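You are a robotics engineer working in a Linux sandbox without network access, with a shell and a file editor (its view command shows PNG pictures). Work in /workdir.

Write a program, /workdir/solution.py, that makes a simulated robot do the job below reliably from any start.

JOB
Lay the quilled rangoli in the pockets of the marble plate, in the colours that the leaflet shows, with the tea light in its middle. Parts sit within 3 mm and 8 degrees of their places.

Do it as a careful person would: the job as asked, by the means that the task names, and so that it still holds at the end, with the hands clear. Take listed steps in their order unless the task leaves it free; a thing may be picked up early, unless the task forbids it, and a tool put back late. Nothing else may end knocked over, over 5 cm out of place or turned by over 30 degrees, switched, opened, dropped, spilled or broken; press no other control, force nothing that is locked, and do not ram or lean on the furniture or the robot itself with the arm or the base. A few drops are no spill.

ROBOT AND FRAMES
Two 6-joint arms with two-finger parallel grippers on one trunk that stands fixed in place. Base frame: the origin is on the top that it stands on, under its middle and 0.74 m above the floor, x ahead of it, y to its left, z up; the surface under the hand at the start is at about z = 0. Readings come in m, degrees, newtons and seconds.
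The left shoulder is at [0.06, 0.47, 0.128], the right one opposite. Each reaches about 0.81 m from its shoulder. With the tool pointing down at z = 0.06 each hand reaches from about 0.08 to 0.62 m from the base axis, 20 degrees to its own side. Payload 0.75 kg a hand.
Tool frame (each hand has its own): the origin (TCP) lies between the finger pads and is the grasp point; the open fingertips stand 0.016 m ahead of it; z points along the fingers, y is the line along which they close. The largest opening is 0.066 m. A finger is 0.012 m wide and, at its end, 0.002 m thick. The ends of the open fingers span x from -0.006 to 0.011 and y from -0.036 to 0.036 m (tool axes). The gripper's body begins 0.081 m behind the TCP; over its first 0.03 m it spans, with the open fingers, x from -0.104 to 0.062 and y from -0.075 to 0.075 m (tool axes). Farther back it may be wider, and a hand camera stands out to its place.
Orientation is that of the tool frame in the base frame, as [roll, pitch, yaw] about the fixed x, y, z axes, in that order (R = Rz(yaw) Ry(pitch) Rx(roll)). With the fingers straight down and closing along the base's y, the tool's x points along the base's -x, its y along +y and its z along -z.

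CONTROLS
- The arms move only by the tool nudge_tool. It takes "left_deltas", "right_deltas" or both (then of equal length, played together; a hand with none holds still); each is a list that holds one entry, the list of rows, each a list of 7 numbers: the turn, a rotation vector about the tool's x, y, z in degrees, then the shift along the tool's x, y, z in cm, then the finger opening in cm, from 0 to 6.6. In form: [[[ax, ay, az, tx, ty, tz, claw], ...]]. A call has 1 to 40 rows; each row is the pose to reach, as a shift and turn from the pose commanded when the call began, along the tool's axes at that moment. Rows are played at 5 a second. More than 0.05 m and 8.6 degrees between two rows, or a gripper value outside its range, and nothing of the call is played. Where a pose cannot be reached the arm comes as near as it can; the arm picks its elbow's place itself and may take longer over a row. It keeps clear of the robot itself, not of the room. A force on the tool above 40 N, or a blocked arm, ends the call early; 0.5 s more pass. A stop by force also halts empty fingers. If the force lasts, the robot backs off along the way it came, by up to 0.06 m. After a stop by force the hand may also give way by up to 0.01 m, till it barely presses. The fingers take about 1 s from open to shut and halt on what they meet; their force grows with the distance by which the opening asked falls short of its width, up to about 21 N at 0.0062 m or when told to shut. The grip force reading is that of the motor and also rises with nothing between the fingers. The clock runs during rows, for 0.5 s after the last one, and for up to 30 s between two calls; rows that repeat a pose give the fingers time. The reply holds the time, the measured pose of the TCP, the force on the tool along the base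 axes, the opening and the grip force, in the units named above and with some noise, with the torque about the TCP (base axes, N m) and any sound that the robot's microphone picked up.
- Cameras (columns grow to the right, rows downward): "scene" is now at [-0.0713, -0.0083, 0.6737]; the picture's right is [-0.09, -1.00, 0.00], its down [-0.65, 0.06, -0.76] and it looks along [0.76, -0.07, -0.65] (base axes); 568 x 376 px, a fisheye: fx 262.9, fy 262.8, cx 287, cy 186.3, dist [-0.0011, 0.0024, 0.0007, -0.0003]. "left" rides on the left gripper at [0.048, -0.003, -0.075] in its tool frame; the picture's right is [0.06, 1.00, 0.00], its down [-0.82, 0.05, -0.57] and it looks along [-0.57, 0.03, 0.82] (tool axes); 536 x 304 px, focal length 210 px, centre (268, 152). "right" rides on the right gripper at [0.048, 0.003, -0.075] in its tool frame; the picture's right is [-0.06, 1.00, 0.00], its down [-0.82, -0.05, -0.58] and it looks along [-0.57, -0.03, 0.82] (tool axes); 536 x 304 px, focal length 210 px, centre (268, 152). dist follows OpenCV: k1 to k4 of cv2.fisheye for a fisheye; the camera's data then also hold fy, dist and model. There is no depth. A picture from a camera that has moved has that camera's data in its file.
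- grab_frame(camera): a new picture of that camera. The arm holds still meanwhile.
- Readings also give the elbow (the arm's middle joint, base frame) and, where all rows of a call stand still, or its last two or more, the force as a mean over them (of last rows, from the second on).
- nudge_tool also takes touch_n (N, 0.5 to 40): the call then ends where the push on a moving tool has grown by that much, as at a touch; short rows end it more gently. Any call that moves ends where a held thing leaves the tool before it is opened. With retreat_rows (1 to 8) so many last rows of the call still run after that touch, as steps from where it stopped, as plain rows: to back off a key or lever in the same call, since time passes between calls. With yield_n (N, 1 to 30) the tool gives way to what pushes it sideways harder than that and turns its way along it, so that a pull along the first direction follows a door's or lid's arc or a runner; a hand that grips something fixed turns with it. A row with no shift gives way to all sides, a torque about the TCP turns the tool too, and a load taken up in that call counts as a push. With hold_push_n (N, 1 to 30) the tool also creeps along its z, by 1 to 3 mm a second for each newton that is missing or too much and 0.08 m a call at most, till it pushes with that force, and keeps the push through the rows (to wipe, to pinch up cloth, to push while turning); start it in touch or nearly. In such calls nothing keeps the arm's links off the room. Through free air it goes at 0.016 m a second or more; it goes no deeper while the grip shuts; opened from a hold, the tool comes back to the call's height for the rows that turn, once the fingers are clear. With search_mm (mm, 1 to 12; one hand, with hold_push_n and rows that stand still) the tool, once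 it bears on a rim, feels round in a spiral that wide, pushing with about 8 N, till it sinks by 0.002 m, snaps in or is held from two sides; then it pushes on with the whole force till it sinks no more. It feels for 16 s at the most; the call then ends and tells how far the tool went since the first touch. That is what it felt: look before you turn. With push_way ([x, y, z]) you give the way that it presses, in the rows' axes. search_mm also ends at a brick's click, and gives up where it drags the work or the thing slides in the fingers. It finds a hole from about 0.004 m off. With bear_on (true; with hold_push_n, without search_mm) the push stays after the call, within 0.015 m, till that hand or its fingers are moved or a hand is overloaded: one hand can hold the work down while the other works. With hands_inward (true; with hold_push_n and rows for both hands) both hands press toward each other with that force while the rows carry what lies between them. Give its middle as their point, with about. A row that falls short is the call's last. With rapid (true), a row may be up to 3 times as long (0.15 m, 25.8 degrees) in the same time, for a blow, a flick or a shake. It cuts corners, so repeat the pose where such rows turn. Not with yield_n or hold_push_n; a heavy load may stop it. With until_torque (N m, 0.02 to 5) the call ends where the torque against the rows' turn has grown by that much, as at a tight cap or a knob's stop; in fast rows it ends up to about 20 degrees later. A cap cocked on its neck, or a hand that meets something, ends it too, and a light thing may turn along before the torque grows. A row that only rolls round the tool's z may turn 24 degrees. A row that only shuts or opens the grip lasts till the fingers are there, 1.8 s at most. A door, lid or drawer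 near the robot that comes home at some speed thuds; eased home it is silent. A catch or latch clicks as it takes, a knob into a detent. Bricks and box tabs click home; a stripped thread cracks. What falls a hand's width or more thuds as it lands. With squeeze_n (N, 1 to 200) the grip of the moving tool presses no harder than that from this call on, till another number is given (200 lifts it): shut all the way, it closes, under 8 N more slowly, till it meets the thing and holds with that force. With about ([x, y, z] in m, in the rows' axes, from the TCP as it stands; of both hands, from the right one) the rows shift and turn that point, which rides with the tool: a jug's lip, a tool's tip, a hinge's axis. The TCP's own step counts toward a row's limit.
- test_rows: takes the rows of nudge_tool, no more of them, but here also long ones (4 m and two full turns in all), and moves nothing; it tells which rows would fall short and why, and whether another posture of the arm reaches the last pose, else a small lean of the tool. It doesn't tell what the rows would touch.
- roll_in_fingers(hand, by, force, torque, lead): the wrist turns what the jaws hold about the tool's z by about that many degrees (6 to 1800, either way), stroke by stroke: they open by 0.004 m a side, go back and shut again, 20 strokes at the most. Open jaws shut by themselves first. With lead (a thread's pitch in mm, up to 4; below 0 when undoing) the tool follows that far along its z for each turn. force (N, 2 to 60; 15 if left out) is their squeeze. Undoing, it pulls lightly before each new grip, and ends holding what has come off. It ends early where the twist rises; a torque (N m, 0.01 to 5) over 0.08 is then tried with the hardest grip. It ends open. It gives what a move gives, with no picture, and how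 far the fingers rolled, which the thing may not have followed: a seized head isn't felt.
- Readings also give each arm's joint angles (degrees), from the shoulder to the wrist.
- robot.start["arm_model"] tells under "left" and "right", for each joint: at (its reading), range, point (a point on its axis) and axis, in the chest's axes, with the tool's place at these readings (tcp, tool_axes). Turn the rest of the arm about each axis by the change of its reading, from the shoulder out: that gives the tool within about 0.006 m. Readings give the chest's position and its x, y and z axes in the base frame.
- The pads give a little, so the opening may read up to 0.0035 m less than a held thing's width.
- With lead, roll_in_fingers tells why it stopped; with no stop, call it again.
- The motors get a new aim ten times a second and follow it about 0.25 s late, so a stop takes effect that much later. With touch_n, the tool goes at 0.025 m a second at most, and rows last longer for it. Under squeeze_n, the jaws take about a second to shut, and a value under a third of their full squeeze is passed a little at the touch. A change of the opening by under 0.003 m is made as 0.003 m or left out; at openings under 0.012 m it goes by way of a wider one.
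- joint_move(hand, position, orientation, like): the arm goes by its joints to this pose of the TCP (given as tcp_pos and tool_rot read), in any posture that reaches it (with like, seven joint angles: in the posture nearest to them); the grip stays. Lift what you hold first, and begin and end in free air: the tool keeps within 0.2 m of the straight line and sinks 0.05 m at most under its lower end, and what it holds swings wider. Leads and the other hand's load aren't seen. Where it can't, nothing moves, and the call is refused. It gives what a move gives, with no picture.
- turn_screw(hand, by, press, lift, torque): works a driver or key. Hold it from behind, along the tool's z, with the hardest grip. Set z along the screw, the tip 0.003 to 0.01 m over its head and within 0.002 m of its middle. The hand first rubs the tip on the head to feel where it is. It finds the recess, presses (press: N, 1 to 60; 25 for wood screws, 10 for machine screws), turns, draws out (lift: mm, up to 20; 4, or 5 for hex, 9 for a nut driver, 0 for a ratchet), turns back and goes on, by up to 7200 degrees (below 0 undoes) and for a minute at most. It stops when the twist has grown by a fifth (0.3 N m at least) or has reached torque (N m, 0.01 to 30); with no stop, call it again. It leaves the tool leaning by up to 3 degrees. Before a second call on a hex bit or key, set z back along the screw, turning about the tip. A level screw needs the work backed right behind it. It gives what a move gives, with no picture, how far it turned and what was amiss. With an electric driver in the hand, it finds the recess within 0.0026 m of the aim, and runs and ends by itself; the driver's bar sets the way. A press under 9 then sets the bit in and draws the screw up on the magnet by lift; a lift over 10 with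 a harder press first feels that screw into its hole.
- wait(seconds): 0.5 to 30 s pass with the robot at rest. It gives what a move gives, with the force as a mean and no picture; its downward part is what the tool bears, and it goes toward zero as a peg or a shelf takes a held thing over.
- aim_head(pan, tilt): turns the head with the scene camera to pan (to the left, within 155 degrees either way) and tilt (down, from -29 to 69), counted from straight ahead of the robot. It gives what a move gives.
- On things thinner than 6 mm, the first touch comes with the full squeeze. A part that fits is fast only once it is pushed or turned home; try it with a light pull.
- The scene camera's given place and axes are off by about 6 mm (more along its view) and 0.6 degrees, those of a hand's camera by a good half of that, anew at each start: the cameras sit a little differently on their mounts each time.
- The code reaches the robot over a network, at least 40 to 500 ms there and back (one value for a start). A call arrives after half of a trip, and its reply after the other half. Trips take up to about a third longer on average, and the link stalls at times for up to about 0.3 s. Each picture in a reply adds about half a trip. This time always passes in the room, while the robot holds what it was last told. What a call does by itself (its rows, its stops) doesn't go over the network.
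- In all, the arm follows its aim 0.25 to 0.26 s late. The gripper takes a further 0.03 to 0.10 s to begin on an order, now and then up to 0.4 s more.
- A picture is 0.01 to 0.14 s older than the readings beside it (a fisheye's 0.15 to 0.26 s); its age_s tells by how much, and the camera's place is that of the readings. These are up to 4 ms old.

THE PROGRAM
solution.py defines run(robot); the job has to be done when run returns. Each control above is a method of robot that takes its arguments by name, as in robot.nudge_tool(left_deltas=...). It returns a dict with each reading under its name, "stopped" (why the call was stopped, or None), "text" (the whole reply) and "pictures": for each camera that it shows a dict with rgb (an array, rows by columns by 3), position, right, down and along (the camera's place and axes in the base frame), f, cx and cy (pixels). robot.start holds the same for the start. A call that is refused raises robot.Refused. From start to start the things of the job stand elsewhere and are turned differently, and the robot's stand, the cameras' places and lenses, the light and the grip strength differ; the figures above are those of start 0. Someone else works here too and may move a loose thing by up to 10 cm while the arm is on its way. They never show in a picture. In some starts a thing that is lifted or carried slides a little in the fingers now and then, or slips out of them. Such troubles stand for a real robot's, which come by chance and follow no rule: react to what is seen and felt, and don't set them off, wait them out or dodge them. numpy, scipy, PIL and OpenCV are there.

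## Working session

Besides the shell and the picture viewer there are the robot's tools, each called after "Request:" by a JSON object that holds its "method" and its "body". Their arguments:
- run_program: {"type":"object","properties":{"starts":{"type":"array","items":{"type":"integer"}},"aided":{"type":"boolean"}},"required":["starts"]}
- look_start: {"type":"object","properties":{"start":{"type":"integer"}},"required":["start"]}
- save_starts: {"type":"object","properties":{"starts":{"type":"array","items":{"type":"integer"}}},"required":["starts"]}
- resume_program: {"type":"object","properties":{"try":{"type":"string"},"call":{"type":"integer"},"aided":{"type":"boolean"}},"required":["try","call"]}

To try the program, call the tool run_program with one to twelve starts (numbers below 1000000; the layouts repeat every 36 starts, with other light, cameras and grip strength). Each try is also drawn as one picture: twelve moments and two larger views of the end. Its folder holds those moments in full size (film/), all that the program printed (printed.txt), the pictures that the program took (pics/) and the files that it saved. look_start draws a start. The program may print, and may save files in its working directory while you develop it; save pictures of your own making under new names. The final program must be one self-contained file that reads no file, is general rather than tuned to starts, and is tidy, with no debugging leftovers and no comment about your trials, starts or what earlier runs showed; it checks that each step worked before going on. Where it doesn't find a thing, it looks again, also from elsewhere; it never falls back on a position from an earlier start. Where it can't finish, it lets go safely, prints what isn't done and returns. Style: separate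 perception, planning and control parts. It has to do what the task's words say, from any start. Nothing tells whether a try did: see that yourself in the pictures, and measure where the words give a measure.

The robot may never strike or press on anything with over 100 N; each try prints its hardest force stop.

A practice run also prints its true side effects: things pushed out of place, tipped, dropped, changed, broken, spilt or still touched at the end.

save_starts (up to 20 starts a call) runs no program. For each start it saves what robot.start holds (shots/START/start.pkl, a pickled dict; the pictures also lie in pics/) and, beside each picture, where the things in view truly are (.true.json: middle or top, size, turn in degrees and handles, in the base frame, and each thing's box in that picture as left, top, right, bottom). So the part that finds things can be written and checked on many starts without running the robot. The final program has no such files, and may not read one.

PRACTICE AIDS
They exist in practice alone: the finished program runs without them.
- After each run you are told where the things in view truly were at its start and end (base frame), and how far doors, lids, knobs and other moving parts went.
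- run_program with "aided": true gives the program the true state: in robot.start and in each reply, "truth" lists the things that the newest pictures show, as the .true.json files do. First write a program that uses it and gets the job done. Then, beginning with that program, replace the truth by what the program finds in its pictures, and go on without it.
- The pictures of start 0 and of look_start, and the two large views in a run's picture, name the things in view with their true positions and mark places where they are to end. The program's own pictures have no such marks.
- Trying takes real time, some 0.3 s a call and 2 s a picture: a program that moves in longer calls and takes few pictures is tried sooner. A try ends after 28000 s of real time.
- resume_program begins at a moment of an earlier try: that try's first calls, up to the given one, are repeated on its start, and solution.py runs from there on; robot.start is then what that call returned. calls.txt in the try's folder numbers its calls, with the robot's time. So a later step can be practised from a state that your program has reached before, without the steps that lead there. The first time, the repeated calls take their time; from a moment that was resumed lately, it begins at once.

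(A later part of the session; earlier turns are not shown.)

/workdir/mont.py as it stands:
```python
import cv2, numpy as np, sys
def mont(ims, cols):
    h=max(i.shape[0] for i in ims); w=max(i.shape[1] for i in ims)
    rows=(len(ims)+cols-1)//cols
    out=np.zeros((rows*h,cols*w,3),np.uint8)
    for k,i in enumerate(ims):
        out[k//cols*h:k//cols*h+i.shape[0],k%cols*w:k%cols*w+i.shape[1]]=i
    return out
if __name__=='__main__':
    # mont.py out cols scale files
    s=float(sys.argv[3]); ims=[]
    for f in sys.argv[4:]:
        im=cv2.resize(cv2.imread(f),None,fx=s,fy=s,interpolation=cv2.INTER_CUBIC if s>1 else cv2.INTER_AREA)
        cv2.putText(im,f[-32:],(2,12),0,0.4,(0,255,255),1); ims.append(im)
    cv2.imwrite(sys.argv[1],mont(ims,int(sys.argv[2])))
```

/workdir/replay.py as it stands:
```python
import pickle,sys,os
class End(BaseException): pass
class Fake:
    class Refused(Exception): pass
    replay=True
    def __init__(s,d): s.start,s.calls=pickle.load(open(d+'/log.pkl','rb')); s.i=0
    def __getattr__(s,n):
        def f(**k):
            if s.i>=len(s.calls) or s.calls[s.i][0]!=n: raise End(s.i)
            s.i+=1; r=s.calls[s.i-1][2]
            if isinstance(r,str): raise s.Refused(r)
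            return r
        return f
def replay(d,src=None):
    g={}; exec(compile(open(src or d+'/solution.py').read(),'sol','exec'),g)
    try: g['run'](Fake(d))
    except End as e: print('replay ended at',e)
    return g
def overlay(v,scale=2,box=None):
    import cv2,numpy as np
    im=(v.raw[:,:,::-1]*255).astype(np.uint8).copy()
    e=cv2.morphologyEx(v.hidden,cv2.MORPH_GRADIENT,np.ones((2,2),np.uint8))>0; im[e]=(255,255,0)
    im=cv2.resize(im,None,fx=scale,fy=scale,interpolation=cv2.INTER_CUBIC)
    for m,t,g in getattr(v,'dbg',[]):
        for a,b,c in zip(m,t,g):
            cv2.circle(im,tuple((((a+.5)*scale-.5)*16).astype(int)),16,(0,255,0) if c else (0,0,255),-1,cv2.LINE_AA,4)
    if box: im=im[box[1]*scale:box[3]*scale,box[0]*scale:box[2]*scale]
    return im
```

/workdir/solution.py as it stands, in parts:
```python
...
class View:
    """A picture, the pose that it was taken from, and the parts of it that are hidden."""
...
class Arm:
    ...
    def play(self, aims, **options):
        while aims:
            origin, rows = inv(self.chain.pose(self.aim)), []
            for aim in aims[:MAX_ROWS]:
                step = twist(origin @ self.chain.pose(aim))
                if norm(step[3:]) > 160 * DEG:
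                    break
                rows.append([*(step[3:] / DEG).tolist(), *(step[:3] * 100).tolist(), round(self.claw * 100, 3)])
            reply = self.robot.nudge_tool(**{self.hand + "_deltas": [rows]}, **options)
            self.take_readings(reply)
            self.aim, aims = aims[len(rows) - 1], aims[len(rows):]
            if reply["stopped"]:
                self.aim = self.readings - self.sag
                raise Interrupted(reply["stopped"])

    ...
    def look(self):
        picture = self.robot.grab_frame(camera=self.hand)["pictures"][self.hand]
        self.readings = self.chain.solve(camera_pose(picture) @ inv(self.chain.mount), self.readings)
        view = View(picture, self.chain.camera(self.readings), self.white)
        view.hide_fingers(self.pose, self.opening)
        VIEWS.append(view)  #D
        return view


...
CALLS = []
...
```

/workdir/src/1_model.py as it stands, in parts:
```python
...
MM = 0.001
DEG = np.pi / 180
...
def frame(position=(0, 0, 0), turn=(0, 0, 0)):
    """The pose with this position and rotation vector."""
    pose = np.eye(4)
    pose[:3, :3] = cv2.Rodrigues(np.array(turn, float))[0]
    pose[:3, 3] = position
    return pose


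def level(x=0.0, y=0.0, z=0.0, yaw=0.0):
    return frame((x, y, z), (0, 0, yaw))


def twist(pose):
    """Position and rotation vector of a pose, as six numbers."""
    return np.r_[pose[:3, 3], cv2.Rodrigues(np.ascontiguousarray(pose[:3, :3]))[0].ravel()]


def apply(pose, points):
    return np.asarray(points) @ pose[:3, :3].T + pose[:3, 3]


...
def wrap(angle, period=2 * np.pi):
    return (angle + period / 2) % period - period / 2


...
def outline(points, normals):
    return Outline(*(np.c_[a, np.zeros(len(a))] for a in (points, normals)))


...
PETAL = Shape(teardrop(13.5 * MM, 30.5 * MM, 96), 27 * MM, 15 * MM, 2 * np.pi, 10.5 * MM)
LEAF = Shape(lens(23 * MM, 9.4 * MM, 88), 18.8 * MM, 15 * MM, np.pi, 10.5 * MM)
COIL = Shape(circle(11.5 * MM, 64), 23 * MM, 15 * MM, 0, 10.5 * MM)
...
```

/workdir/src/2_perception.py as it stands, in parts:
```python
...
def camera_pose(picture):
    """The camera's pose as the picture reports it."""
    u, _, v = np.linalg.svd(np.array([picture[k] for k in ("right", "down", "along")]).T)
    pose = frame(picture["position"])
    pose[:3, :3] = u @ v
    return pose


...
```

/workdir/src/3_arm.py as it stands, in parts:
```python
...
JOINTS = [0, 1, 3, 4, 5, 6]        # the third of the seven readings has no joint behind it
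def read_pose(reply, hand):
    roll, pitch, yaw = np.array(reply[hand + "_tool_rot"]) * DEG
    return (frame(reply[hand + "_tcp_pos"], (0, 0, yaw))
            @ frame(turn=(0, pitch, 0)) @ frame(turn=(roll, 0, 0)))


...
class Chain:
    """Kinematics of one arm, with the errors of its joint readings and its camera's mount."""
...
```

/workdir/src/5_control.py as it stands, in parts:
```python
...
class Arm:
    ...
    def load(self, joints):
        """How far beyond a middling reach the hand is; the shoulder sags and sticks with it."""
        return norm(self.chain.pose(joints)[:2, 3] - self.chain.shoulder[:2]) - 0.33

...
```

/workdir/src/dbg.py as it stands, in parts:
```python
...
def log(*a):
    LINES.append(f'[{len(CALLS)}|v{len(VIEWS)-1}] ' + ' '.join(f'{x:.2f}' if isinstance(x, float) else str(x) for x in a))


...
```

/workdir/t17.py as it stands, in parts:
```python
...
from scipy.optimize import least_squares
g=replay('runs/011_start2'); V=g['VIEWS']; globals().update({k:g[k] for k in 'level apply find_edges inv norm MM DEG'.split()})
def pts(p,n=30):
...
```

```bash
cd /workdir && cat > t18.py <<'E'
import pickle,json,time,sys,glob
exec(open('src/1_model.py').read())
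SH={'petal':PETAL,'leaf':LEAF,'coil':COIL}
def parts_of(s):
    th={}
    for f in glob.glob(f'shots/{s}/pics/*.true.json'):
        for t in json.load(open(f))['things']: th[tuple(t['centre'])]=t
    th=list(th.values())
    pl=[t for t in th if 'plate' in t['name']][0]
    out=[]
    for t in th:
        k=t['name'].split()[-1]
        if k in SH:
            p=level(*t['centre'][:2],t['foot_top_z'][0],t['yaw']*DEG)
            if k=='petal': p=p@level(8.5*MM)
            out.append((k,p,t))
    return pl,out
def trays(ps):
    res=[]
    for sg in (1,-1):
        on=np.array([t['centre'][:2] for k,p,t in ps if p[2,3]>.002 and p[1,3]*sg>0])
        G=np.array([(x,y) for x in(-.086,-.029,.029,.086) for y in (-.076,0,.076)])
        c=[o-g for o in on for g in G]
        sc=[(sum(norm(G+x-o,axis=1).min()<.002 for o in on)-10*(abs(on-x).max()>.12),) for x in c]
        best=[x for x,v in zip(c,sc) if v==max(sc)]
        res.append((max(sc)[0],np.unique(np.round(np.array(best)*500)/500,axis=0)))
    return res
if __name__=='__main__':
  for s in range(36):
    pl,ps=parts_of(s); r=trays(ps)
    L,R=r
    pairs=[(a,b) for a in L[1] for b in R[1] if abs(a[0]-b[0])<.004 and abs(a[1]-b[1]-.58)<.004]
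    pairs.sort(key=lambda ab:-ab[0][0])
    o=f"{s} n{len(ps)} pl {pl['centre'][:2]} "
    if not pairs: print(o,r); continue
    a,b=pairs[0]; o+=f'{a} '
    for k,p,t in ps:
        P=apply(p,SH[k].outline.points)[:,:2]
        c=a if p[1,3]>0 else b
        if p[2,3]<.002:
            d=norm(np.maximum(abs(P-c)-.13,0),axis=1).min(); dp=norm(P-pl['centre'][:2],axis=1).min()-.125
            o+=f" {k}{d*1000:.0f}@{wrap(t['yaw'],90):.0f}"+(f'(pl{dp*1000:.0f})' if dp<.03 else '')
        else:
            d=.126-abs(P-c).max()
            if d<.008: o+=f" IN-{k}{d*1000:.0f}"
    print(o)
E
python3 t18.py
```

```text
0 n15 pl [0.337, -0.006] [0.36  0.284]  leaf2@28 coil22@44 petal18@3
1 n15 pl [0.295, 0.04]  [(np.int64(2), array([[0.36, 0.33]])), (np.int64(6), array([[ 0.246, -0.244],
       [ 0.302, -0.244],
       [ 0.304, -0.244],
       [ 0.36 , -0.244]]))]
2 n15 pl [0.27, -0.002] [0.31  0.284]  leaf3@-9
3 n15 pl [0.357, 0.051] [0.36  0.334]  coil10@32 petal6@-8 coil3@5
4 n15 pl [0.292, -0.102] [0.31  0.184]  coil39@29 petal26@-30
5 n15 pl [0.333, -0.054] [0.36  0.236]  coil38@-17
6 n15 pl [0.295, 0.009] [0.31  0.284]  coil1@41 IN-petal4 coil39@0
7 n15 pl [0.353, -0.042] [0.36  0.236]  leaf10@0 IN-petal-0 coil46@-21
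8 n15 pl [0.313, 0.055] [0.36  0.334]  leaf4@-4
9 n15 pl [0.272, 0.006] [0.31  0.284]  leaf28@2
10 n15 pl [0.281, 0.0] [0.36  0.284]  leaf31@-1 coil24@-2
11 n15 pl [0.237, -0.005] [0.31  0.284]  leaf48@-30 coil22@-10
12 n15 pl [0.384, 0.029] [0.36  0.334]  petal5@34 coil38@15
13 n15 pl [0.329, 0.045] [0.36  0.334]  coil2@8
14 n15 pl [0.36, 0.102] [0.36  0.384]  petal29@-8 petal1@-13 coil26@-36
15 n15 pl [0.347, -0.054] [0.36  0.236]  IN-petal5 petal23@-11 coil26@18
16 n15 pl [0.336, 0.111]  [(np.int64(3), array([[0.36 , 0.384]])), (np.int64(1), array([[ 0.23 , -0.204],
       [ 0.232, -0.216],
       [ 0.246, -0.2  ],
       [ 0.248, -0.212],
       [ 0.26 , -0.2  ],
       [ 0.262, -0.21 ],
       [ 0.288, -0.204],
       [ 0.29 , -0.216],
       [ 0.304, -0.2  ],
       [ 0.306, -0.212],
       [ 0.318, -0.2  ],
       [ 0.32 , -0.21 ],
       [ 0.346, -0.216],
       [ 0.346, -0.204],
       [ 0.362, -0.212],
       [ 0.362, -0.2  ],
       [ 0.376, -0.2  ],
       [ 0.378, -0.21 ]]))]
17 n15 pl [0.32, 0.099] [0.31  0.384]  IN-petal5 coil38@-16 coil49@39
18 n15 pl [0.323, -0.05] [0.31  0.236]  IN-petal4 coil31@-28 coil3@-10
19 n15 pl [0.347, 0.037] [0.36  0.334]  petal42@-22 coil19@-19 IN-petal7
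20 n15 pl [0.319, -0.013] [0.36  0.284]  petal36@-29 IN-leaf7
21 n15 pl [0.318, -0.044] [0.36  0.236]  petal0@-37
22 n15 pl [0.369, 0.036] [0.36  0.334]  leaf47@32
23 n15 pl [0.264, 0.044] [0.31  0.334]  petal36@13 coil39@-30
24 n15 pl [0.299, -0.057] [0.36  0.236]  IN-leaf7 coil37@28 petal46@38
25 n15 pl [0.294, 0.044] [0.31  0.334]  leaf35@-18
26 n15 pl [0.359, -0.054] [0.36  0.236]  coil43@-38
27 n15 pl [0.317, -0.016] [0.36  0.284]  petal22@-41 coil35@-28
28 n15 pl [0.269, -0.004] [0.31  0.284]  petal31@27 leaf4@-3 petal30@16
29 n15 pl [0.344, -0.099] [0.36  0.184]  petal23@-4 IN-coil1
30 n15 pl [0.358, 0.038]  [(np.int64(3), array([[0.374, 0.32 ]])), (np.int64(6), array([[ 0.246, -0.244],
       [ 0.302, -0.244],
       [ 0.304, -0.244],
       [ 0.36 , -0.244]]))]
31 n15 pl [0.333, -0.017] [0.31  0.284]  leaf21@-36 coil23@9
32 n15 pl [0.286, -0.11]  [(np.int64(3), array([[0.326, 0.18 ],
       [0.326, 0.182]])), (np.int64(6), array([[ 0.196, -0.396],
       [ 0.196, -0.394],
       [ 0.252, -0.396],
       [ 0.252, -0.394],
       [ 0.31 , -0.396],
       [ 0.31 , -0.394]]))]
33 n15 pl [0.284, 0.061]  [(np.int64(4), array([[0.31 , 0.334],
       [0.31 , 0.336]])), (np.int64(1), array([[ 0.192, -0.232],
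       [ 0.192, -0.23 ],
       [ 0.196, -0.232],
       [ 0.196, -0.23 ],
       [ 0.2  , -0.232],
       [ 0.2  , -0.23 ],
       [ 0.248, -0.232],
       [ 0.248, -0.23 ],
       [ 0.252, -0.232],
       [ 0.254, -0.23 ],
       [ 0.258, -0.232],
       [ 0.26 , -0.23 ],
       [ 0.306, -0.232],
       [ 0.306, -0.23 ],
       [ 0.312, -0.232],
       [ 0.312, -0.23 ],
       [ 0.316, -0.232],
       [ 0.316, -0.23 ]]))]
34 n15 pl [0.309, 0.003] [0.31  0.284]  coil1@1
35 n15 pl [0.287, 0.027] [0.31  0.334]  IN-leaf6
```

```bash
cd /workdir && cat > t19.py <<'E'
from replay import *
import numpy as np
d='runs/'+sys.argv[1]
src=open(d+'/solution.py').read()
src=src.replace("            if reply[\"stopped\"]:\n","            REC.append((len(CALLS),self.hand,len(rows),self.aim.copy(),self.readings.copy(),reply['time_s'],self.pose,self.sag.copy(),reply[self.hand+'_ft_force']))\n            if reply[\"stopped\"]:\n")
src=src.replace("        view = View(picture, self.chain.camera","        REC.append((len(CALLS),self.hand,0,self.aim.copy(),self.readings.copy(),CALLS[-1][2].get('time_s',0),self.pose,self.sag.copy(),[0,0,0]))\n        view = View(picture, self.chain.camera")
src+="\nREC=[]\n"
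open('/tmp/s.py','w').write(src)
g=replay(d,'/tmp/s.py'); REC=g['REC']; D=np.pi/180
pickle.dump(REC,open(d+'/rec.pkl','wb'))
np.set_printoptions(precision=2,suppress=True,linewidth=220,sign=' ',floatmode='fixed')
last={}
for n,h,rows,aim,rd,t,pose,sag,F in REC:
    if h in last and int(sys.argv[2])<=n<=int(sys.argv[3]):
        a0,r0,t0=last[h]
        print(n,h[0],f'{rows:2d} {t-t0:4.1f}','dA',np.clip((aim-a0)/D,-9.99,9.99),'dQ',np.clip((rd-r0)/D,-9.99,9.99),'lag',(rd-aim)/D,f'z{pose[2,3]*1000:.1f}')
    last[h]=(aim,rd,t)
E
python3 t19.py 011_start2 58 135
```

```text
58 r 13 120.3 dA [-9.42  9.99 -7.23 -9.99 -9.99 -9.99] dQ [-9.02  9.99 -6.55 -9.99 -9.99 -9.99] lag [ 0.11  0.26  0.67  0.03  0.49  0.25] z87.0
59 r  0 -120.3 dA [ 0.00  0.00  0.00  0.00  0.00  0.00] dQ [-0.05  0.27 -0.32 -0.04  0.08 -0.13] lag [ 0.06  0.53  0.35 -0.00  0.58  0.11] z86.6
60 r  7 122.5 dA [-0.75  3.05  4.75 -0.04 -7.59 -1.10] dQ [-0.82  2.74  4.61  0.05 -8.17 -1.30] lag [-0.01  0.22  0.21  0.08 -0.00 -0.08] z45.4
61 r  0 -122.5 dA [ 0.00  0.00  0.00  0.00  0.00  0.00] dQ [-0.01  0.21 -0.31 -0.09  0.15 -0.00] lag [-0.02  0.43 -0.10 -0.00  0.15 -0.09] z45.2
62 r  1 123.4 dA [ 0.19  0.48  0.40  0.00 -0.28  0.45] dQ [ 0.06  0.29  0.54  0.05 -0.37  0.45] lag [-0.16  0.24  0.04  0.05  0.06 -0.08] z40.7
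63 r  1  0.7 dA [ 0.03  1.19  0.96 -0.09 -2.04 -0.16] dQ [ 0.07  1.06  1.14 -0.09 -2.15 -0.06] lag [-0.11  0.11  0.22  0.04 -0.05  0.02] z28.1
64 r  1  1.6 dA [ 0.00  0.00  0.00  0.00  0.00  0.00] dQ [ 0.05  0.32  0.01 -0.10  0.07  0.11] lag [-0.05  0.43  0.23 -0.06  0.02  0.13] z25.8
65 r  5  1.6 dA [-0.00 -6.17 -5.18 -0.01  9.99  0.08] dQ [-0.01 -5.06 -4.28  0.06  9.70 -0.04] lag [-0.06  1.54  1.13  0.01 -0.61  0.01] z81.5
66 r 12  3.1 dA [ 9.99  9.99 -9.99  0.16  9.99  9.99] dQ [ 9.99  9.99 -9.99  0.12  9.99  9.99] lag [-0.01  0.29  1.09 -0.03 -0.36 -0.30] z89.0
67 r  7  2.0 dA [-0.26  1.89  3.80 -0.00 -5.30  0.16] dQ [-0.06  1.87  3.03 -0.14 -4.90  0.54] lag [ 0.19  0.27  0.33 -0.17  0.03  0.08] z56.6
68 r  0 -132.4 dA [ 0.00  0.00  0.00  0.00  0.00  0.00] dQ [-0.13  0.20 -0.34  0.00  0.17 -0.16] lag [ 0.06  0.47 -0.01 -0.17  0.21 -0.08] z56.5
69 r  1 133.4 dA [-0.04  0.31  2.18 -0.18 -2.67 -0.16] dQ [ 0.01  0.20  2.25  0.02 -2.48 -0.08] lag [ 0.11  0.36  0.06  0.03  0.39 -0.00] z43.3
70 r  1  0.8 dA [-0.12  0.23  0.56 -0.08 -0.87  0.08] dQ [-0.11  0.33  0.41 -0.09 -0.74  0.08] lag [ 0.11  0.46 -0.09  0.02  0.52 -0.00] z38.2
71 r  1  0.7 dA [ 0.12 -1.38  0.27  0.01 -0.35  0.00] dQ [-0.03  0.09  0.21 -0.02 -0.51  0.05] lag [-0.04  1.94 -0.14 -0.01  0.37  0.05] z36.3
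72 r  1  0.8 dA [ 0.11 -0.09  0.17  0.11 -0.07 -0.16] dQ [ 0.06 -0.04  0.39  0.02 -0.25 -0.06] lag [-0.09  2.00  0.08 -0.10  0.18  0.15] z34.7
73 r  1  0.8 dA [ 0.05  1.53 -0.27  0.01 -0.21  0.01] dQ [ 0.08  0.00  0.05 -0.04 -0.35  0.08] lag [-0.07  0.47  0.40 -0.15  0.04  0.22] z34.4
74 r  1  0.7 dA [-0.03  0.07 -0.12  0.05  0.26 -0.07] dQ [ 0.03  0.01  0.03  0.00 -0.04  0.03] lag [-0.01  0.41  0.55 -0.20 -0.25  0.33] z34.2
75 r  1  0.8 dA [-0.09  0.25  0.46  0.05 -0.26 -0.10] dQ [-0.00  0.17  0.20  0.05 -0.07 -0.02] lag [ 0.09  0.33  0.30 -0.21 -0.07  0.41] z31.7
76 r  1  1.0 dA [ 0.00  0.00  0.00  0.00  0.00  0.00] dQ [ 0.01  0.13  0.05  0.03  0.02 -0.00] lag [ 0.10  0.46  0.35 -0.18 -0.05  0.41] z30.3
77 r  4  1.4 dA [ 0.01 -2.66 -1.85  0.00  3.13 -0.01] dQ [-0.02 -1.04 -1.40  0.05  3.15 -0.29] lag [ 0.07  2.08  0.79 -0.12 -0.04  0.13] z46.6
78 r  0 -140.4 dA [ 0.00  0.00  0.00  0.00  0.00  0.00] dQ [-0.12  0.23 -0.37 -0.04  0.23 -0.15] lag [-0.05  2.31  0.42 -0.16  0.19 -0.02] z46.4
79 r  3 141.7 dA [-0.02 -1.49 -3.61  0.00  5.19 -0.16] dQ [ 0.15 -1.87 -2.85 -0.02  4.63  0.21] lag [ 0.12  1.94  1.18 -0.18 -0.36  0.35] z77.8
80 r 25  6.1 dA [-9.99 -9.99  9.99  0.19  9.99 -2.57] dQ [-9.99 -9.99  9.99  0.38  9.99 -2.51] lag [ 0.48  0.87 -0.05  0.01 -0.12  0.42] z234.3
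81 l 18 49.4 dA [ 9.99  9.99  8.74 -0.18 -9.99  9.99] dQ [ 9.99  9.99  8.92 -0.22 -9.99  9.99] lag [-0.12  0.18  0.03  0.01  0.14 -0.16] z84.9
82 l  0 -151.9 dA [ 0.00  0.00  0.00  0.00  0.00  0.00] dQ [-0.07 -0.17  0.20  0.09 -0.07 -0.11] lag [-0.19  0.01  0.23  0.10  0.07 -0.27] z84.9
83 l  6 154.2 dA [ 0.61  4.82  3.78  0.00 -8.35 -0.02] dQ [ 0.64  4.91  3.30 -0.12 -7.95  0.25] lag [-0.17  0.10 -0.25 -0.03  0.46 -0.00] z45.2
84 l  0 -154.2 dA [ 0.00  0.00  0.00  0.00  0.00  0.00] dQ [-0.10 -0.09  0.16  0.14 -0.08 -0.15] lag [-0.27  0.01 -0.09  0.11  0.38 -0.15] z45.0
85 l  1 156.0 dA [ 0.01  0.71  0.60  0.00 -1.28 -0.37] dQ [ 0.22  0.98  0.63 -0.14 -1.59 -0.05] lag [-0.07  0.28 -0.07 -0.03  0.06  0.17] z37.4
86 l  1  0.7 dA [-0.12  1.46  0.70  0.12 -2.13 -0.18] dQ [-0.00  1.19  0.68 -0.00 -2.01 -0.01] lag [ 0.05  0.00 -0.09 -0.15  0.19  0.34] z28.5
87 l  1  0.8 dA [-0.10  0.28  0.03  0.08 -0.12 -0.17] dQ [ 0.01  0.40  0.12  0.01 -0.38 -0.20] lag [ 0.16  0.13  0.00 -0.22 -0.06  0.31] z26.0
88 l  1  0.8 dA [-0.11 -0.86 -0.40  0.07  0.25  0.03] dQ [-0.29  0.06 -0.07  0.28  0.35 -0.67] lag [-0.03  1.05  0.33 -0.01  0.04 -0.39] z26.0
89 l  1  0.7 dA [ 0.19 -0.19 -0.03 -0.21 -0.16  0.70] dQ [ 0.02 -0.21  0.07 -0.08 -0.07  0.77] lag [-0.20  1.02  0.42  0.11  0.13 -0.32] z26.8
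90 l  1  2.0 dA [ 0.00  0.00  0.00  0.00  0.00  0.00] dQ [ 0.01 -0.00 -0.10  0.08 -0.11  0.05] lag [-0.19  1.02  0.32  0.19  0.02 -0.27] z27.2
91 l  5  1.6 dA [ 0.00 -7.20 -5.47  0.04  9.99  0.06] dQ [ 0.04 -7.13 -4.78 -0.05  9.99  0.08] lag [-0.15  1.09  1.00  0.10 -0.23 -0.25] z84.4
92 l 23  5.3 dA [ 9.99  9.99 -9.99 -0.21  9.99 -9.99] dQ [ 9.99  9.99 -9.99 -0.23  9.96 -9.99] lag [-0.10  0.22  1.02  0.07 -0.27  0.18] z88.6
93 l  1  0.7 dA [ 0.59  0.63 -0.86 -0.00  0.23 -3.06] dQ [ 0.62  0.68 -0.85 -0.06  0.19 -2.96] lag [-0.07  0.27  1.03  0.02 -0.32  0.28] z87.5
94 l  7  2.0 dA [-0.25  2.58  3.18  0.12 -5.07 -0.44] dQ [-0.16  2.40  2.49  0.10 -4.89 -0.82] lag [ 0.03  0.09  0.34  0.00 -0.14 -0.10] z56.3
95 l  0 -170.6 dA [ 0.00  0.00  0.00  0.00  0.00  0.00] dQ [ 0.10  0.00 -0.01 -0.20 -0.01  0.22] lag [ 0.13  0.09  0.33 -0.20 -0.15  0.11] z56.3
96 l  1 171.6 dA [-0.05  1.50  0.15 -0.04 -0.54  0.64] dQ [-0.08  1.52  0.11  0.06 -0.40  0.25] lag [ 0.09  0.11  0.28 -0.09 -0.02 -0.28] z43.8
97 l  1  0.8 dA [-0.04  0.27  0.31  0.09 -0.67  0.02] dQ [-0.01  0.38  0.03 -0.00 -0.51  0.09] lag [ 0.12  0.22  0.01 -0.18  0.14 -0.20] z40.6
98 l  1  0.8 dA [-0.03  0.01  0.38  0.09 -0.39 -0.16] dQ [ 0.01  0.00  0.49  0.00 -0.49  0.00] lag [ 0.16  0.21  0.12 -0.26  0.04 -0.04] z38.3
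99 l  1  0.7 dA [-0.03  0.36  0.20  0.09 -0.45 -0.08] dQ [-0.01  0.28  0.17  0.00 -0.45 -0.01] lag [ 0.18  0.12  0.09 -0.35  0.04  0.03] z35.3
100 l  1  0.8 dA [-0.03  0.26  0.20  0.08 -0.46 -0.07] dQ [-0.00  0.29  0.23  0.00 -0.52 -0.00] lag [ 0.21  0.16  0.11 -0.43 -0.02  0.09] z31.9
101 l  1  1.4 dA [ 0.00  0.00  0.00  0.00  0.00  0.00] dQ [ 0.01  0.02 -0.03  0.00  0.01  0.01] lag [ 0.22  0.18  0.09 -0.43 -0.01  0.10] z31.9
102 l  4  1.3 dA [ 0.01 -2.88 -1.78  0.00  3.27 -0.00] dQ [-0.03 -1.29 -0.83  0.05  3.02 -0.03] lag [ 0.19  1.77  1.04 -0.39 -0.26  0.06] z46.1
103 l  0 -177.4 dA [ 0.00  0.00  0.00  0.00  0.00  0.00] dQ [ 0.12 -0.01 -0.01 -0.15  0.03  0.20] lag [ 0.31  1.76  1.03 -0.54 -0.23  0.26] z46.2
104 l  3 178.9 dA [ 0.09 -2.35 -2.77 -0.10  5.13  0.15] dQ [-0.08 -2.51 -2.66  0.14  5.16 -0.13] lag [ 0.13  1.60  1.14 -0.30 -0.20 -0.02] z79.1
105 l 13  3.2 dA [-9.99 -9.99  9.99  5.91 -9.99 -9.99] dQ [-9.99 -9.99  9.99  5.95 -9.99 -9.99] lag [ 0.16  0.76  0.04 -0.26  0.27  0.05] z88.0
106 l  0 -182.1 dA [ 0.00  0.00  0.00  0.00  0.00  0.00] dQ [ 0.21 -0.10  0.11 -0.08 -0.18  0.28] lag [ 0.37  0.66  0.15 -0.34  0.10  0.33] z88.0
107 l  7 184.6 dA [-0.04  5.44  5.56  0.09 -9.99  3.45] dQ [-0.33  4.97  5.04  0.18 -9.61  2.87] lag [ 0.08  0.20 -0.37 -0.25  0.80 -0.25] z45.3
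108 l  0 -184.6 dA [ 0.00  0.00  0.00  0.00  0.00  0.00] dQ [ 0.18 -0.11  0.15 -0.16 -0.22  0.26] lag [ 0.26  0.09 -0.21 -0.41  0.58  0.01] z45.1
109 l 12 188.2 dA [-9.99 -9.99 -9.99 -6.07  9.99  9.99] dQ [-9.99 -9.99 -9.99 -5.60  9.99  9.99] lag [ 0.26  0.59  0.90  0.05 -0.18 -0.15] z228.0
110 r 18 44.6 dA [ 9.99  9.99  5.22 -0.26 -9.99 -9.99] dQ [ 9.99  9.99  5.59 -0.10 -9.99 -9.99] lag [-0.28 -0.11  0.33  0.17  0.19 -0.11] z86.0
111 r  0 -192.4 dA [ 0.00  0.00  0.00  0.00  0.00  0.00] dQ [-0.08  0.43 -0.42 -0.15  0.09 -0.09] lag [-0.36  0.31 -0.09  0.03  0.28 -0.20] z85.5
112 r  7 194.9 dA [ 0.39  4.07  4.55 -0.04 -8.55  5.31] dQ [ 0.66  4.04  4.68 -0.15 -8.63  5.60] lag [-0.08  0.28  0.04 -0.08  0.20  0.09] z42.8
113 r  0 -194.9 dA [ 0.00  0.00  0.00  0.00  0.00  0.00] dQ [-0.05  0.31 -0.38 -0.14  0.16 -0.06] lag [-0.13  0.58 -0.34 -0.22  0.36  0.04] z42.7
114 r  1 196.7 dA [-0.38 -0.84  0.62  0.13 -0.81 -1.15] dQ [-0.17 -0.28  0.97  0.18 -0.96 -0.93] lag [ 0.08  1.14  0.01 -0.17  0.20  0.26] z40.2
115 r  1  0.7 dA [-0.04  2.47  0.90  0.08 -2.43 -0.00] dQ [-0.02  1.28  1.01  0.24 -2.44 -0.46] lag [ 0.10 -0.04  0.12 -0.01  0.20 -0.20] z29.1
116 r  1  0.9 dA [-0.02  0.31 -0.51 -0.16  0.00  0.46] dQ [ 0.01  0.24 -0.00 -0.06 -0.18  0.45] lag [ 0.13 -0.10  0.63  0.08  0.02 -0.21] z27.8
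117 r  1  1.9 dA [ 0.00  0.00  0.00  0.00  0.00  0.00] dQ [ 0.04  0.26 -0.06 -0.32 -0.04  0.65] lag [ 0.17  0.16  0.56 -0.24 -0.02  0.43] z26.7
118 r  5  1.6 dA [ 0.04 -7.54 -5.27 -0.17  9.99  0.42] dQ [-0.11 -6.58 -4.87  0.05  9.99 -0.01] lag [ 0.03  1.12  0.97 -0.02 -0.25  0.00] z83.4
119 r 15  3.7 dA [ 1.17  9.99 -9.99  0.27  9.99  9.99] dQ [ 1.04  9.99 -9.99  0.29  9.99  9.99] lag [-0.11  0.34  0.91  0.00 -0.02 -0.06] z89.4
120 r  7  1.9 dA [ 0.12  1.58  4.42 -0.04 -5.45 -0.27] dQ [ 0.19  1.35  4.29 -0.05 -5.70  0.01] lag [-0.05  0.11  0.78 -0.01 -0.27  0.22] z54.3
121 r  0 -207.4 dA [ 0.00  0.00  0.00  0.00  0.00  0.00] dQ [-0.00  0.01  0.00 -0.01 -0.02 -0.03] lag [-0.05  0.12  0.78 -0.03 -0.29  0.20] z54.2
122 r  1 208.5 dA [-0.36  1.65 -1.11  0.26  0.55 -0.77] dQ [-0.04  1.55 -0.41  0.21  0.38 -0.50] lag [ 0.27  0.03  1.48 -0.08 -0.47  0.46] z41.6
123 r  1  0.8 dA [-0.26  0.26  0.45  0.04 -0.65 -0.24] dQ [-0.38  0.22  0.05  0.04 -0.34 -0.40] lag [ 0.15 -0.01  1.09 -0.08 -0.16  0.29] z39.2
124 r  1  0.7 dA [ 0.12  0.12  0.14  0.01 -0.37  0.16] dQ [-0.00  0.39 -0.17  0.08  0.05 -0.03] lag [ 0.02  0.27  0.77 -0.02  0.27  0.10] z36.3
125 r  1  0.8 dA [ 0.13 -1.51  0.40 -0.12 -0.57  0.19] dQ [ 0.10 -0.11  0.17  0.03 -0.51 -0.01] lag [-0.01  1.67  0.53  0.13  0.33 -0.10] z36.4
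126 r  1  0.8 dA [ 0.03 -0.12  0.22 -0.10 -0.05  0.20] dQ [ 0.02  0.01 -0.04 -0.04 -0.11  0.03] lag [-0.01  1.79  0.27  0.19  0.27 -0.27] z36.6
127 r  1  0.8 dA [ 0.01 -0.13  0.25 -0.06  0.18  0.17] dQ [ 0.11 -0.05  0.11 -0.35 -0.06  0.57] lag [ 0.09  1.87  0.13 -0.09  0.04  0.12] z36.5
128 r  1  0.8 dA [-0.12  1.63  0.38  0.29 -0.41 -0.56] dQ [-0.04 -0.02  0.35  0.13 -0.35 -0.48] lag [ 0.17  0.22  0.10 -0.25  0.09  0.20] z34.9
129 r  1  0.7 dA [-0.06  0.17  0.17  0.16 -0.24  0.16] dQ [-0.03 -0.01  0.19  0.18 -0.07 -0.07] lag [ 0.20  0.04  0.12 -0.24  0.26 -0.03] z34.1
130 r  1  0.8 dA [-0.03  0.23  0.07 -0.02 -0.18  0.15] dQ [-0.03 -0.07  0.19  0.05 -0.21  0.05] lag [ 0.19 -0.27  0.24 -0.17  0.23 -0.13] z33.8
131 r  1  0.8 dA [ 0.00  0.32 -0.37 -0.10 -0.01  0.10] dQ [ 0.01  0.01 -0.01  0.00  0.01  0.01] lag [ 0.21 -0.58  0.60 -0.06  0.25 -0.22] z33.8
132 r  1  0.8 dA [-0.01  0.31 -0.09 -0.07 -0.02  0.09] dQ [-0.03  0.30 -0.39 -0.02  0.31 -0.02] lag [ 0.19 -0.58  0.30 -0.01  0.57 -0.33] z32.8
133 r  1  0.7 dA [ 0.02  0.06  0.48 -0.06 -0.46  0.11] dQ [-0.04 -0.05  0.30  0.06 -0.33  0.04] lag [ 0.13 -0.70  0.11  0.11  0.70 -0.41] z31.8
134 r  1  1.0 dA [ 0.00  0.00  0.00  0.00  0.00  0.00] dQ [-0.11  0.08  0.06 -0.06  0.18 -0.00] lag [ 0.02 -0.62  0.17  0.04  0.88 -0.41] z30.8
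135 r  4  1.4 dA [-0.07 -2.51 -2.33 -0.00  3.35  0.01] dQ [ 0.00  0.01 -1.97  0.00  2.53  0.30] lag [ 0.09  1.90  0.53  0.05  0.06 -0.12] z40.9
```

```bash
cd /workdir && cat > t20.py <<'E'
from replay import *
import numpy as np
exec(''.join(open(f'src/{n}.py').read() for n in ('1_model','2_perception','3_arm')))
np.set_printoptions(precision=2,suppress=True,linewidth=220,sign=' ',floatmode='fixed')
U = np.r_[[1000] * 3, [1 / DEG] * 3]
st,C=pickle.load(open('runs/'+sys.argv[1]+'/log.pkl','rb'))
print(C[58][2].keys()); print(C[58][2]['text']); print(C[57][2]['text'])
for h in ('left','right'):
    m=inv(read_pose(st,h))@camera_pose(st['pictures'][h])
    for i,(n,k,r) in enumerate(C):
        if n=='grab_frame' and k['camera']==h and i<215:
            T=read_pose(C[i-1][2],h); d=twist(inv(T)@camera_pose(r['pictures'][h])@inv(m))
            rows=C[i-1][1][h+'_deltas'][0]; rest=sum(x==rows[-1] for x in rows)-1
            print(h[0],i,rest,d*U,end=' | ' if i%2 else '\n')
E
python3 t20.py 011_start2
```

```text
dict_keys(['stopped', 'text', 'taken', 'pictures'])
taken
time_s: 120.3
left_tcp_pos: [0.2659, 0.4452, 0.2304]
left_tool_rot: [-179.7, -1.5, -179.6]
left_ft_force: [2.7, -0.4, 2.1]
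left_mean force: [2.79, -0.69, 1.39]
left_ft_torque: [-0.04, 0.05, 0.0]
left_grip_width: 0.066
left_gripper_force: 0.1
left_joint angles: [6.5, -27.8, 0.0, 116.2, 0.5, 93.2, 6.8]
left_elbow: [-0.027, 0.4801, 0.4211]
right_tcp_pos: [0.3937, -0.2389, 0.086]
right_tool_rot: [177.0, -0.1, -121.3]
right_ft_force: [-5.6, -4.2, 0.7]
right_mean force: [-5.63, -3.47, 0.41]
right_ft_torque: [-0.04, 0.23, -0.04]
right_grip_width: 0.066
right_gripper_force: 0.2
right_joint angles: [33.4, 14.9, 0.0, 98.2, 2.9, 68.4, -26.5]
right_elbow: [0.1719, -0.3961, 0.403]
right joints allow a turn about the tool's z of: [200.0, -140.0]
chest position: [-0.0, -0.0, 0.1277]
chest axes: [[1.0, 0.0, 0.0], [0.0, 1.0, 0.0], [0.0, 0.0, 1.0]]
head pan, tilt: [0.1, 54.9]
l 8 4 [-0.41 -0.30 -0.12 -0.11 -0.04  0.01]
l 10 4 [-0.12  0.19 -0.12 -0.06 -0.01  0.03]
l 12 4 [ 0.08  0.07  0.31 -0.06 -0.00 -0.03]
l 14 4 [-0.96 -0.29  0.07 -0.26  0.00 -0.03]
l 16 4 [-0.90 -0.17  0.16 -0.22  0.07  0.01]
l 18 4 [-0.39 -0.48  0.01 -0.23  0.05  0.01]
l 20 4 [-0.32 -0.22  0.14 -0.18 -0.01 -0.05]
l 41 2 [-0.04 -0.05  0.02 -0.06 -0.01  0.06] | l 43 2 [-0.22  0.22  0.34 -0.09 -0.04  0.01] | l 45 2 [-0.24  0.32  0.49 -0.09 -0.02  0.05] | l 47 2 [ 0.02  0.52  0.24 -0.08  0.00 -0.02] | l 81 3 [-0.69  0.50  0.08 -0.04  0.08 -0.01] | l 83 3 [-0.55  0.33  0.20 -0.07  0.09 -0.04] | l 94 4 [-0.07 -0.15 -0.03 -0.18 -0.02 -0.04]
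l 102 2 [ 0.06 -0.44 -0.11 -0.15  0.00 -0.02]
l 105 3 [-0.34 -0.55  0.09 -0.13 -0.09 -0.03] | l 107 3 [ 0.02 -0.38  0.16 -0.18 -0.07  0.03] | l 139 3 [-0.45 -0.69 -0.09 -0.17  0.02 -0.05] | l 141 3 [-0.34 -0.57  0.02 -0.16 -0.08 -0.03] | l 148 4 [-0.31  0.54  0.22 -0.03  0.02  0.04]
l 160 2 [-0.21  0.29 -0.02 -0.03  0.03 -0.04]
l 213 3 [ 0.07  0.23  0.39 -0.05 -0.05 -0.01] | r 23 4 [-1.22 -0.82  0.18 -0.00  0.10 -0.06] | r 25 4 [ 0.40 -2.12  0.11 -0.08  0.12 -0.05] | r 27 4 [-0.89 -1.89  0.11  0.03  0.10 -0.01] | r 29 4 [-0.31 -0.14 -0.44  0.02 -0.01 -0.01] | r 31 4 [ 0.17 -0.07  0.16 -0.02 -0.05 -0.00] | r 33 4 [-0.26 -0.21 -0.01  0.01 -0.04 -0.03] | r 35 4 [-0.86 -1.11  0.09 -0.03  0.11 -0.08] | r 50 2 [-0.38  0.11  0.11  0.02  0.05 -0.06]
r 52 2 [-0.17  0.12 -0.37 -0.03  0.02 -0.04]
r 54 2 [-0.34  0.53 -0.38  0.02  0.03 -0.05]
r 56 2 [ 0.09  0.15  0.11  0.00  0.01  0.00]
r 58 3 [-0.98 -0.98  0.32  0.01  0.04 -0.10]
r 60 3 [-0.78 -0.77  0.10  0.04  0.09 -0.04]
r 67 4 [-0.96 -1.05  0.06 -0.00  0.03 -0.03] | r 77 2 [-0.92 -1.07  0.11  0.04  0.08 -0.04] | r 110 3 [-0.82 -1.90  0.36  0.03  0.16 -0.08]
r 112 3 [-0.89 -1.42  0.03  0.04  0.13 -0.09]
r 120 4 [-0.07  0.02  0.11 -0.00 -0.02 -0.03]
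r 135 2 [ 0.19  0.13  0.01 -0.04  0.03  0.00] | r 164 3 [-1.05 -1.50  0.18 -0.01  0.05 -0.07]
r 166 3 [-0.91 -1.28 -0.01  0.04  0.08 -0.09]
r 173 4 [ 1.09 -0.10 -0.18 -0.12 -0.03 -0.08] | r 185 2 [ 0.99 -0.21 -0.01 -0.06 -0.02  0.02] | r 188 3 [ 1.45 -0.42  0.13 -0.12  0.00 -0.02]
r 190 3 [ 1.15 -0.29 -0.06 -0.06 -0.03 -0.02]
r 200 4 [-0.17 -0.25 -0.03 -0.01  0.01 -0.00]
r 209 2 [-0.08 -0.19  0.19 -0.04  0.03 -0.00] | 
```

```bash
cd /workdir && cat > t21.py <<'E'
from replay import *
import numpy as np
from scipy.optimize import least_squares
exec(''.join(open(f'src/{n}.py').read() for n in ('1_model','2_perception','3_arm')))
np.set_printoptions(precision=2,suppress=True,linewidth=220,sign=' ',floatmode='fixed')
U = np.r_[[1000] * 3, [1 / DEG] * 3]
for run in sys.argv[1:]:
  st,C=pickle.load(open('runs/'+run+'/log.pkl','rb'))
  for h in ('left','right'):
    ch=Chain(st,h)
    m=inv(read_pose(st,h))@camera_pose(st['pictures'][h]); D=[]
    for i,(n,k,r) in enumerate(C):
        if n=='grab_frame' and k['camera']==h and i<215 and h+'_tcp_pos' in C[i-1][2]:
            D.append((read_pose(C[i-1][2],h),camera_pose(r['pictures'][h]),ch.pose(np.array(C[i-1][2][h+'_joint angles'])[JOINTS]*DEG)))
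    for name,a,b,M in (('tcp-cam',0,1,m),('fk-cam',2,1,m),('fk-tcp',2,0,np.eye(4))):
        f=lambda p:np.concatenate([twist(inv(frame(p[:3],p[3:6])@d[a]@frame(p[6:9],p[9:]))@d[b]@inv(M))*U for d in D])
        r=least_squares(f,np.zeros(12),x_scale=.001)
        print(run,h,name,len(D),'base',r.x[:6]*U,'tool',r.x[6:]*U,'rms',r.fun.reshape(-1,6).std(0))
E
python3 t21.py 011_start2 009_start0 009_start14
```

```text
011_start2 left tcp-cam 22 base [-0.48  0.07 -0.25 -0.02  0.01  0.00] tool [-0.45  0.03 -0.27 -0.13 -0.00 -0.00] rms [ 0.14  0.15  0.16  0.07  0.05  0.03]
011_start2 left fk-cam 22 base [-0.47 -0.02  0.19 -0.00  0.03  0.01] tool [-0.39  0.11 -0.09 -0.13 -0.02  0.00] rms [ 0.22  0.23  0.29  0.08  0.07  0.06]
011_start2 left fk-tcp 22 base [ 0.01 -0.09  0.44  0.01  0.02  0.01] tool [ 0.07  0.08  0.18 -0.00 -0.01  0.01] rms [ 0.23  0.24  0.28  0.05  0.05  0.07]
011_start2 right tcp-cam 27 base [ 0.50  0.92  0.34 -0.01 -0.03  0.03] tool [ 0.26 -1.08  0.57 -0.03  0.05 -0.01] rms [ 0.14  0.15  0.16  0.03  0.04  0.03]
011_start2 right fk-cam 27 base [ 0.66  1.07  0.19  0.00 -0.05 -0.02] tool [ 0.28 -1.05  0.24 -0.03  0.05 -0.04] rms [ 0.24  0.23  0.25  0.04  0.06  0.04]
011_start2 right fk-tcp 27 base [ 0.15  0.15 -0.15  0.01 -0.02 -0.05] tool [ 0.02  0.03 -0.33 -0.00 -0.00 -0.04] rms [ 0.23  0.24  0.30  0.05  0.04  0.05]
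009_start0 left tcp-cam 11 base [-0.56  0.18 -0.12  0.00 -0.00 -0.02] tool [-0.45  0.11 -0.23 -0.05 -0.03 -0.04] rms [ 0.08  0.11  0.15  0.05  0.02  0.03]
009_start0 left fk-cam 11 base [-0.84  0.56  0.67 -0.01 -0.00 -0.06] tool [-0.56  0.15  0.57 -0.05 -0.02 -0.07] rms [ 0.12  0.12  0.28  0.05  0.03  0.03]
009_start0 left fk-tcp 11 base [-0.29  0.38  0.80 -0.01  0.00 -0.04] tool [-0.11  0.04  0.80 -0.01  0.02 -0.03] rms [ 0.12  0.09  0.27  0.03  0.03  0.03]
009_start0 right tcp-cam 21 base [ 0.59  1.30  0.29  0.00  0.01 -0.00] tool [ 0.24 -1.52  0.15  0.03  0.04  0.02] rms [ 0.16  0.14  0.16  0.04  0.05  0.03]
009_start0 right fk-cam 21 base [ 0.42  1.47 -0.03 -0.02 -0.03 -0.01] tool [ 0.21 -1.51  0.21  0.00  0.06  0.01] rms [ 0.24  0.19  0.18  0.03  0.03  0.04]
009_start0 right fk-tcp 21 base [-0.17  0.16 -0.31 -0.02 -0.04 -0.01] tool [-0.03  0.02  0.07 -0.03  0.03 -0.01] rms [ 0.16  0.21  0.16  0.03  0.05  0.06]
009_start14 left tcp-cam 11 base [-0.58 -0.29  0.43 -0.01  0.03 -0.01] tool [-0.28  0.40  0.24 -0.06  0.02 -0.02] rms [ 0.12  0.17  0.12  0.03  0.03  0.03]
009_start14 left fk-cam 11 base [-0.38 -0.35  0.45  0.02  0.02  0.01] tool [-0.24  0.37  0.53 -0.02  0.00 -0.01] rms [ 0.23  0.20  0.22  0.04  0.04  0.02]
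009_start14 left fk-tcp 11 base [ 0.19 -0.06  0.02  0.03 -0.00  0.02] tool [ 0.05 -0.03  0.29  0.03 -0.01  0.01] rms [ 0.17  0.17  0.25  0.05  0.06  0.04]
009_start14 right tcp-cam 16 base [-0.85  0.90  0.36  0.00  0.01  0.00] tool [-0.70 -1.01  0.19 -0.03  0.03  0.06] rms [ 0.12  0.16  0.15  0.04  0.03  0.03]
009_start14 right fk-cam 16 base [-0.80  0.95  0.09  0.03  0.01  0.00] tool [-0.51 -0.94 -0.09 -0.04  0.03  0.06] rms [ 0.14  0.23  0.28  0.05  0.04  0.04]
009_start14 right fk-tcp 16 base [ 0.05  0.05 -0.27  0.02  0.00  0.00] tool [ 0.19  0.07 -0.28 -0.00  0.01 -0.00] rms [ 0.19  0.28  0.30  0.05  0.06  0.05]
```

```bash
cd /workdir && cat > t22.py <<'E'
import pickle,json,glob
st,C=pickle.load(open('runs/010_start2/log.pkl','rb'))
for n,k,r in C:
    if isinstance(r,dict) and r.get('stopped'): print(repr(r['stopped'])); print(r['text'][:500])
print(sorted(round([t for t in json.load(open(f'shots/{s}/pics/000_scene.true.json'))['things'] if 'plate' in t['name']][0]['yaw']) for s in range(36)))
E
python3 t22.py
cat > t23.py <<'E'
from replay import *
import cv2, numpy as np
from mont import mont
g=replay('runs/011_start2'); V=g['VIEWS']
ims=[]
for i in (24,28,34,42,50,51,21,40,17):
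    v=V[i]; h,s,val=cv2.split(v.hsv)
    wood=(s>.2)&(h>20)&(h<45); mat=(s>.2)&(h>135)&(h<190); grey=s<=.2
    o=np.zeros(v.raw.shape,np.uint8); o[...]=(0,0,255); o[wood]=(80,160,220); o[mat]=(60,140,40); o[grey]=(128,128,128); o[v.hidden>0]=0
    ims.append(o)
    print(i,[np.percentile(v.hsv[m&(v.hidden==0)],(2,50,98),axis=0).T.round(2).tolist() for m in (wood,mat,grey) if (m&(v.hidden==0)).sum()>50])
cv2.imwrite('v/a.png',mont(ims,3))
E
python3 t23.py
```

```text
'stopped in row 2 (left hand): the force on the tool passed its limit at 51 N (the readings are from after the stop); the commanded pose is now the measured one'
time_s: 160.9
left_tcp_pos: [0.2768, 0.2909, 0.0201]
left_tool_rot: [179.5, -1.0, -83.6]
left_ft_force: [-3.3, 3.7, 1.9]
left_ft_torque: [-0.18, -0.05, 0.04]
left_grip_width: 0.0412
left_gripper_force: 0.2
left_joint angles: [38.7, 0.7, 0.0, 133.1, 1.6, 45.9, 134.0]
left_elbow: [0.109, 0.4301, 0.4269]
right_tcp_pos: [0.2697, -0.4412, 0.2317]
right_tool_rot: [177.4, -1.7, -179.3]
right_ft_force: [1.8, 0.4, 0.4]
right_ft_torque: [0.03, 0.11, 0.01]
right_grip_width: 0.0653
right_gripper_force: 0.1

[-178, -175, -172, -172, -171, -96, -96, -96, -94, -94, -93, -93, -93, -93, -92, -92, -92, -91, -91, -91, -91, -90, -90, -90, -90, -90, -89, -89, -89, -88, -88, -88, -87, -83, -83, 5]
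24 [[[22.41, 36.64, 37.99], [0.23, 0.31, 0.75], [0.29, 0.76, 0.88]], [[158.57, 160.29, 165.65], [0.22, 0.34, 0.36], [0.35, 0.42, 0.52]], [[23.92, 219.68, 299.26], [0.02, 0.07, 0.17], [0.11, 0.3, 0.9]]]
28 [[[25.41, 35.73, 37.92], [0.22, 0.27, 0.55], [0.15, 0.74, 0.88]], [[14.72, 219.72, 343.44], [0.04, 0.11, 0.18], [0.12, 0.45, 0.72]]]
34 [[[20.69, 36.66, 38.1], [0.23, 0.31, 0.86], [0.19, 0.57, 0.69]], [[153.19, 159.81, 162.62], [0.24, 0.35, 0.4], [0.18, 0.37, 0.45]], [[21.83, 221.16, 312.23], [0.0, 0.06, 0.18], [0.08, 0.29, 0.83]]]
42 [[[21.88, 36.36, 37.85], [0.22, 0.3, 0.75], [0.14, 0.74, 0.83]], [[142.99, 158.81, 164.41], [0.22, 0.32, 0.42], [0.13, 0.36, 0.46]], [[22.08, 222.1, 275.28], [0.01, 0.07, 0.18], [0.11, 0.29, 0.87]]]
50 [[[30.09, 36.12, 38.44], [0.23, 0.28, 0.32], [0.24, 0.66, 0.73]], [[1.82, 218.2, 358.32], [0.01, 0.11, 0.19], [0.13, 0.49, 0.69]]]
51 [[[29.39, 36.1, 38.91], [0.24, 0.29, 0.35], [0.13, 0.56, 0.7]], [[3.13, 218.13, 355.07], [0.01, 0.1, 0.18], [0.12, 0.38, 0.58]]]
21 [[[33.69, 36.5, 39.98], [0.26, 0.33, 0.61], [0.31, 0.55, 0.66]], [[18.52, 33.74, 267.59], [0.02, 0.06, 0.18], [0.09, 0.33, 0.77]]]
40 [[[33.67, 36.22, 38.1], [0.23, 0.3, 0.32], [0.27, 0.77, 0.82]], [[157.21, 161.85, 165.32], [0.26, 0.37, 0.4], [0.3, 0.4, 0.52]], [[5.13, 213.51, 353.7], [0.0, 0.03, 0.16], [0.27, 0.68, 0.86]]]
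17 [[[32.88, 36.08, 38.32], [0.23, 0.29, 0.34], [0.42, 0.61, 0.75]], [[1.94, 217.28, 358.1], [0.01, 0.1, 0.18], [0.11, 0.53, 0.68]]]
```

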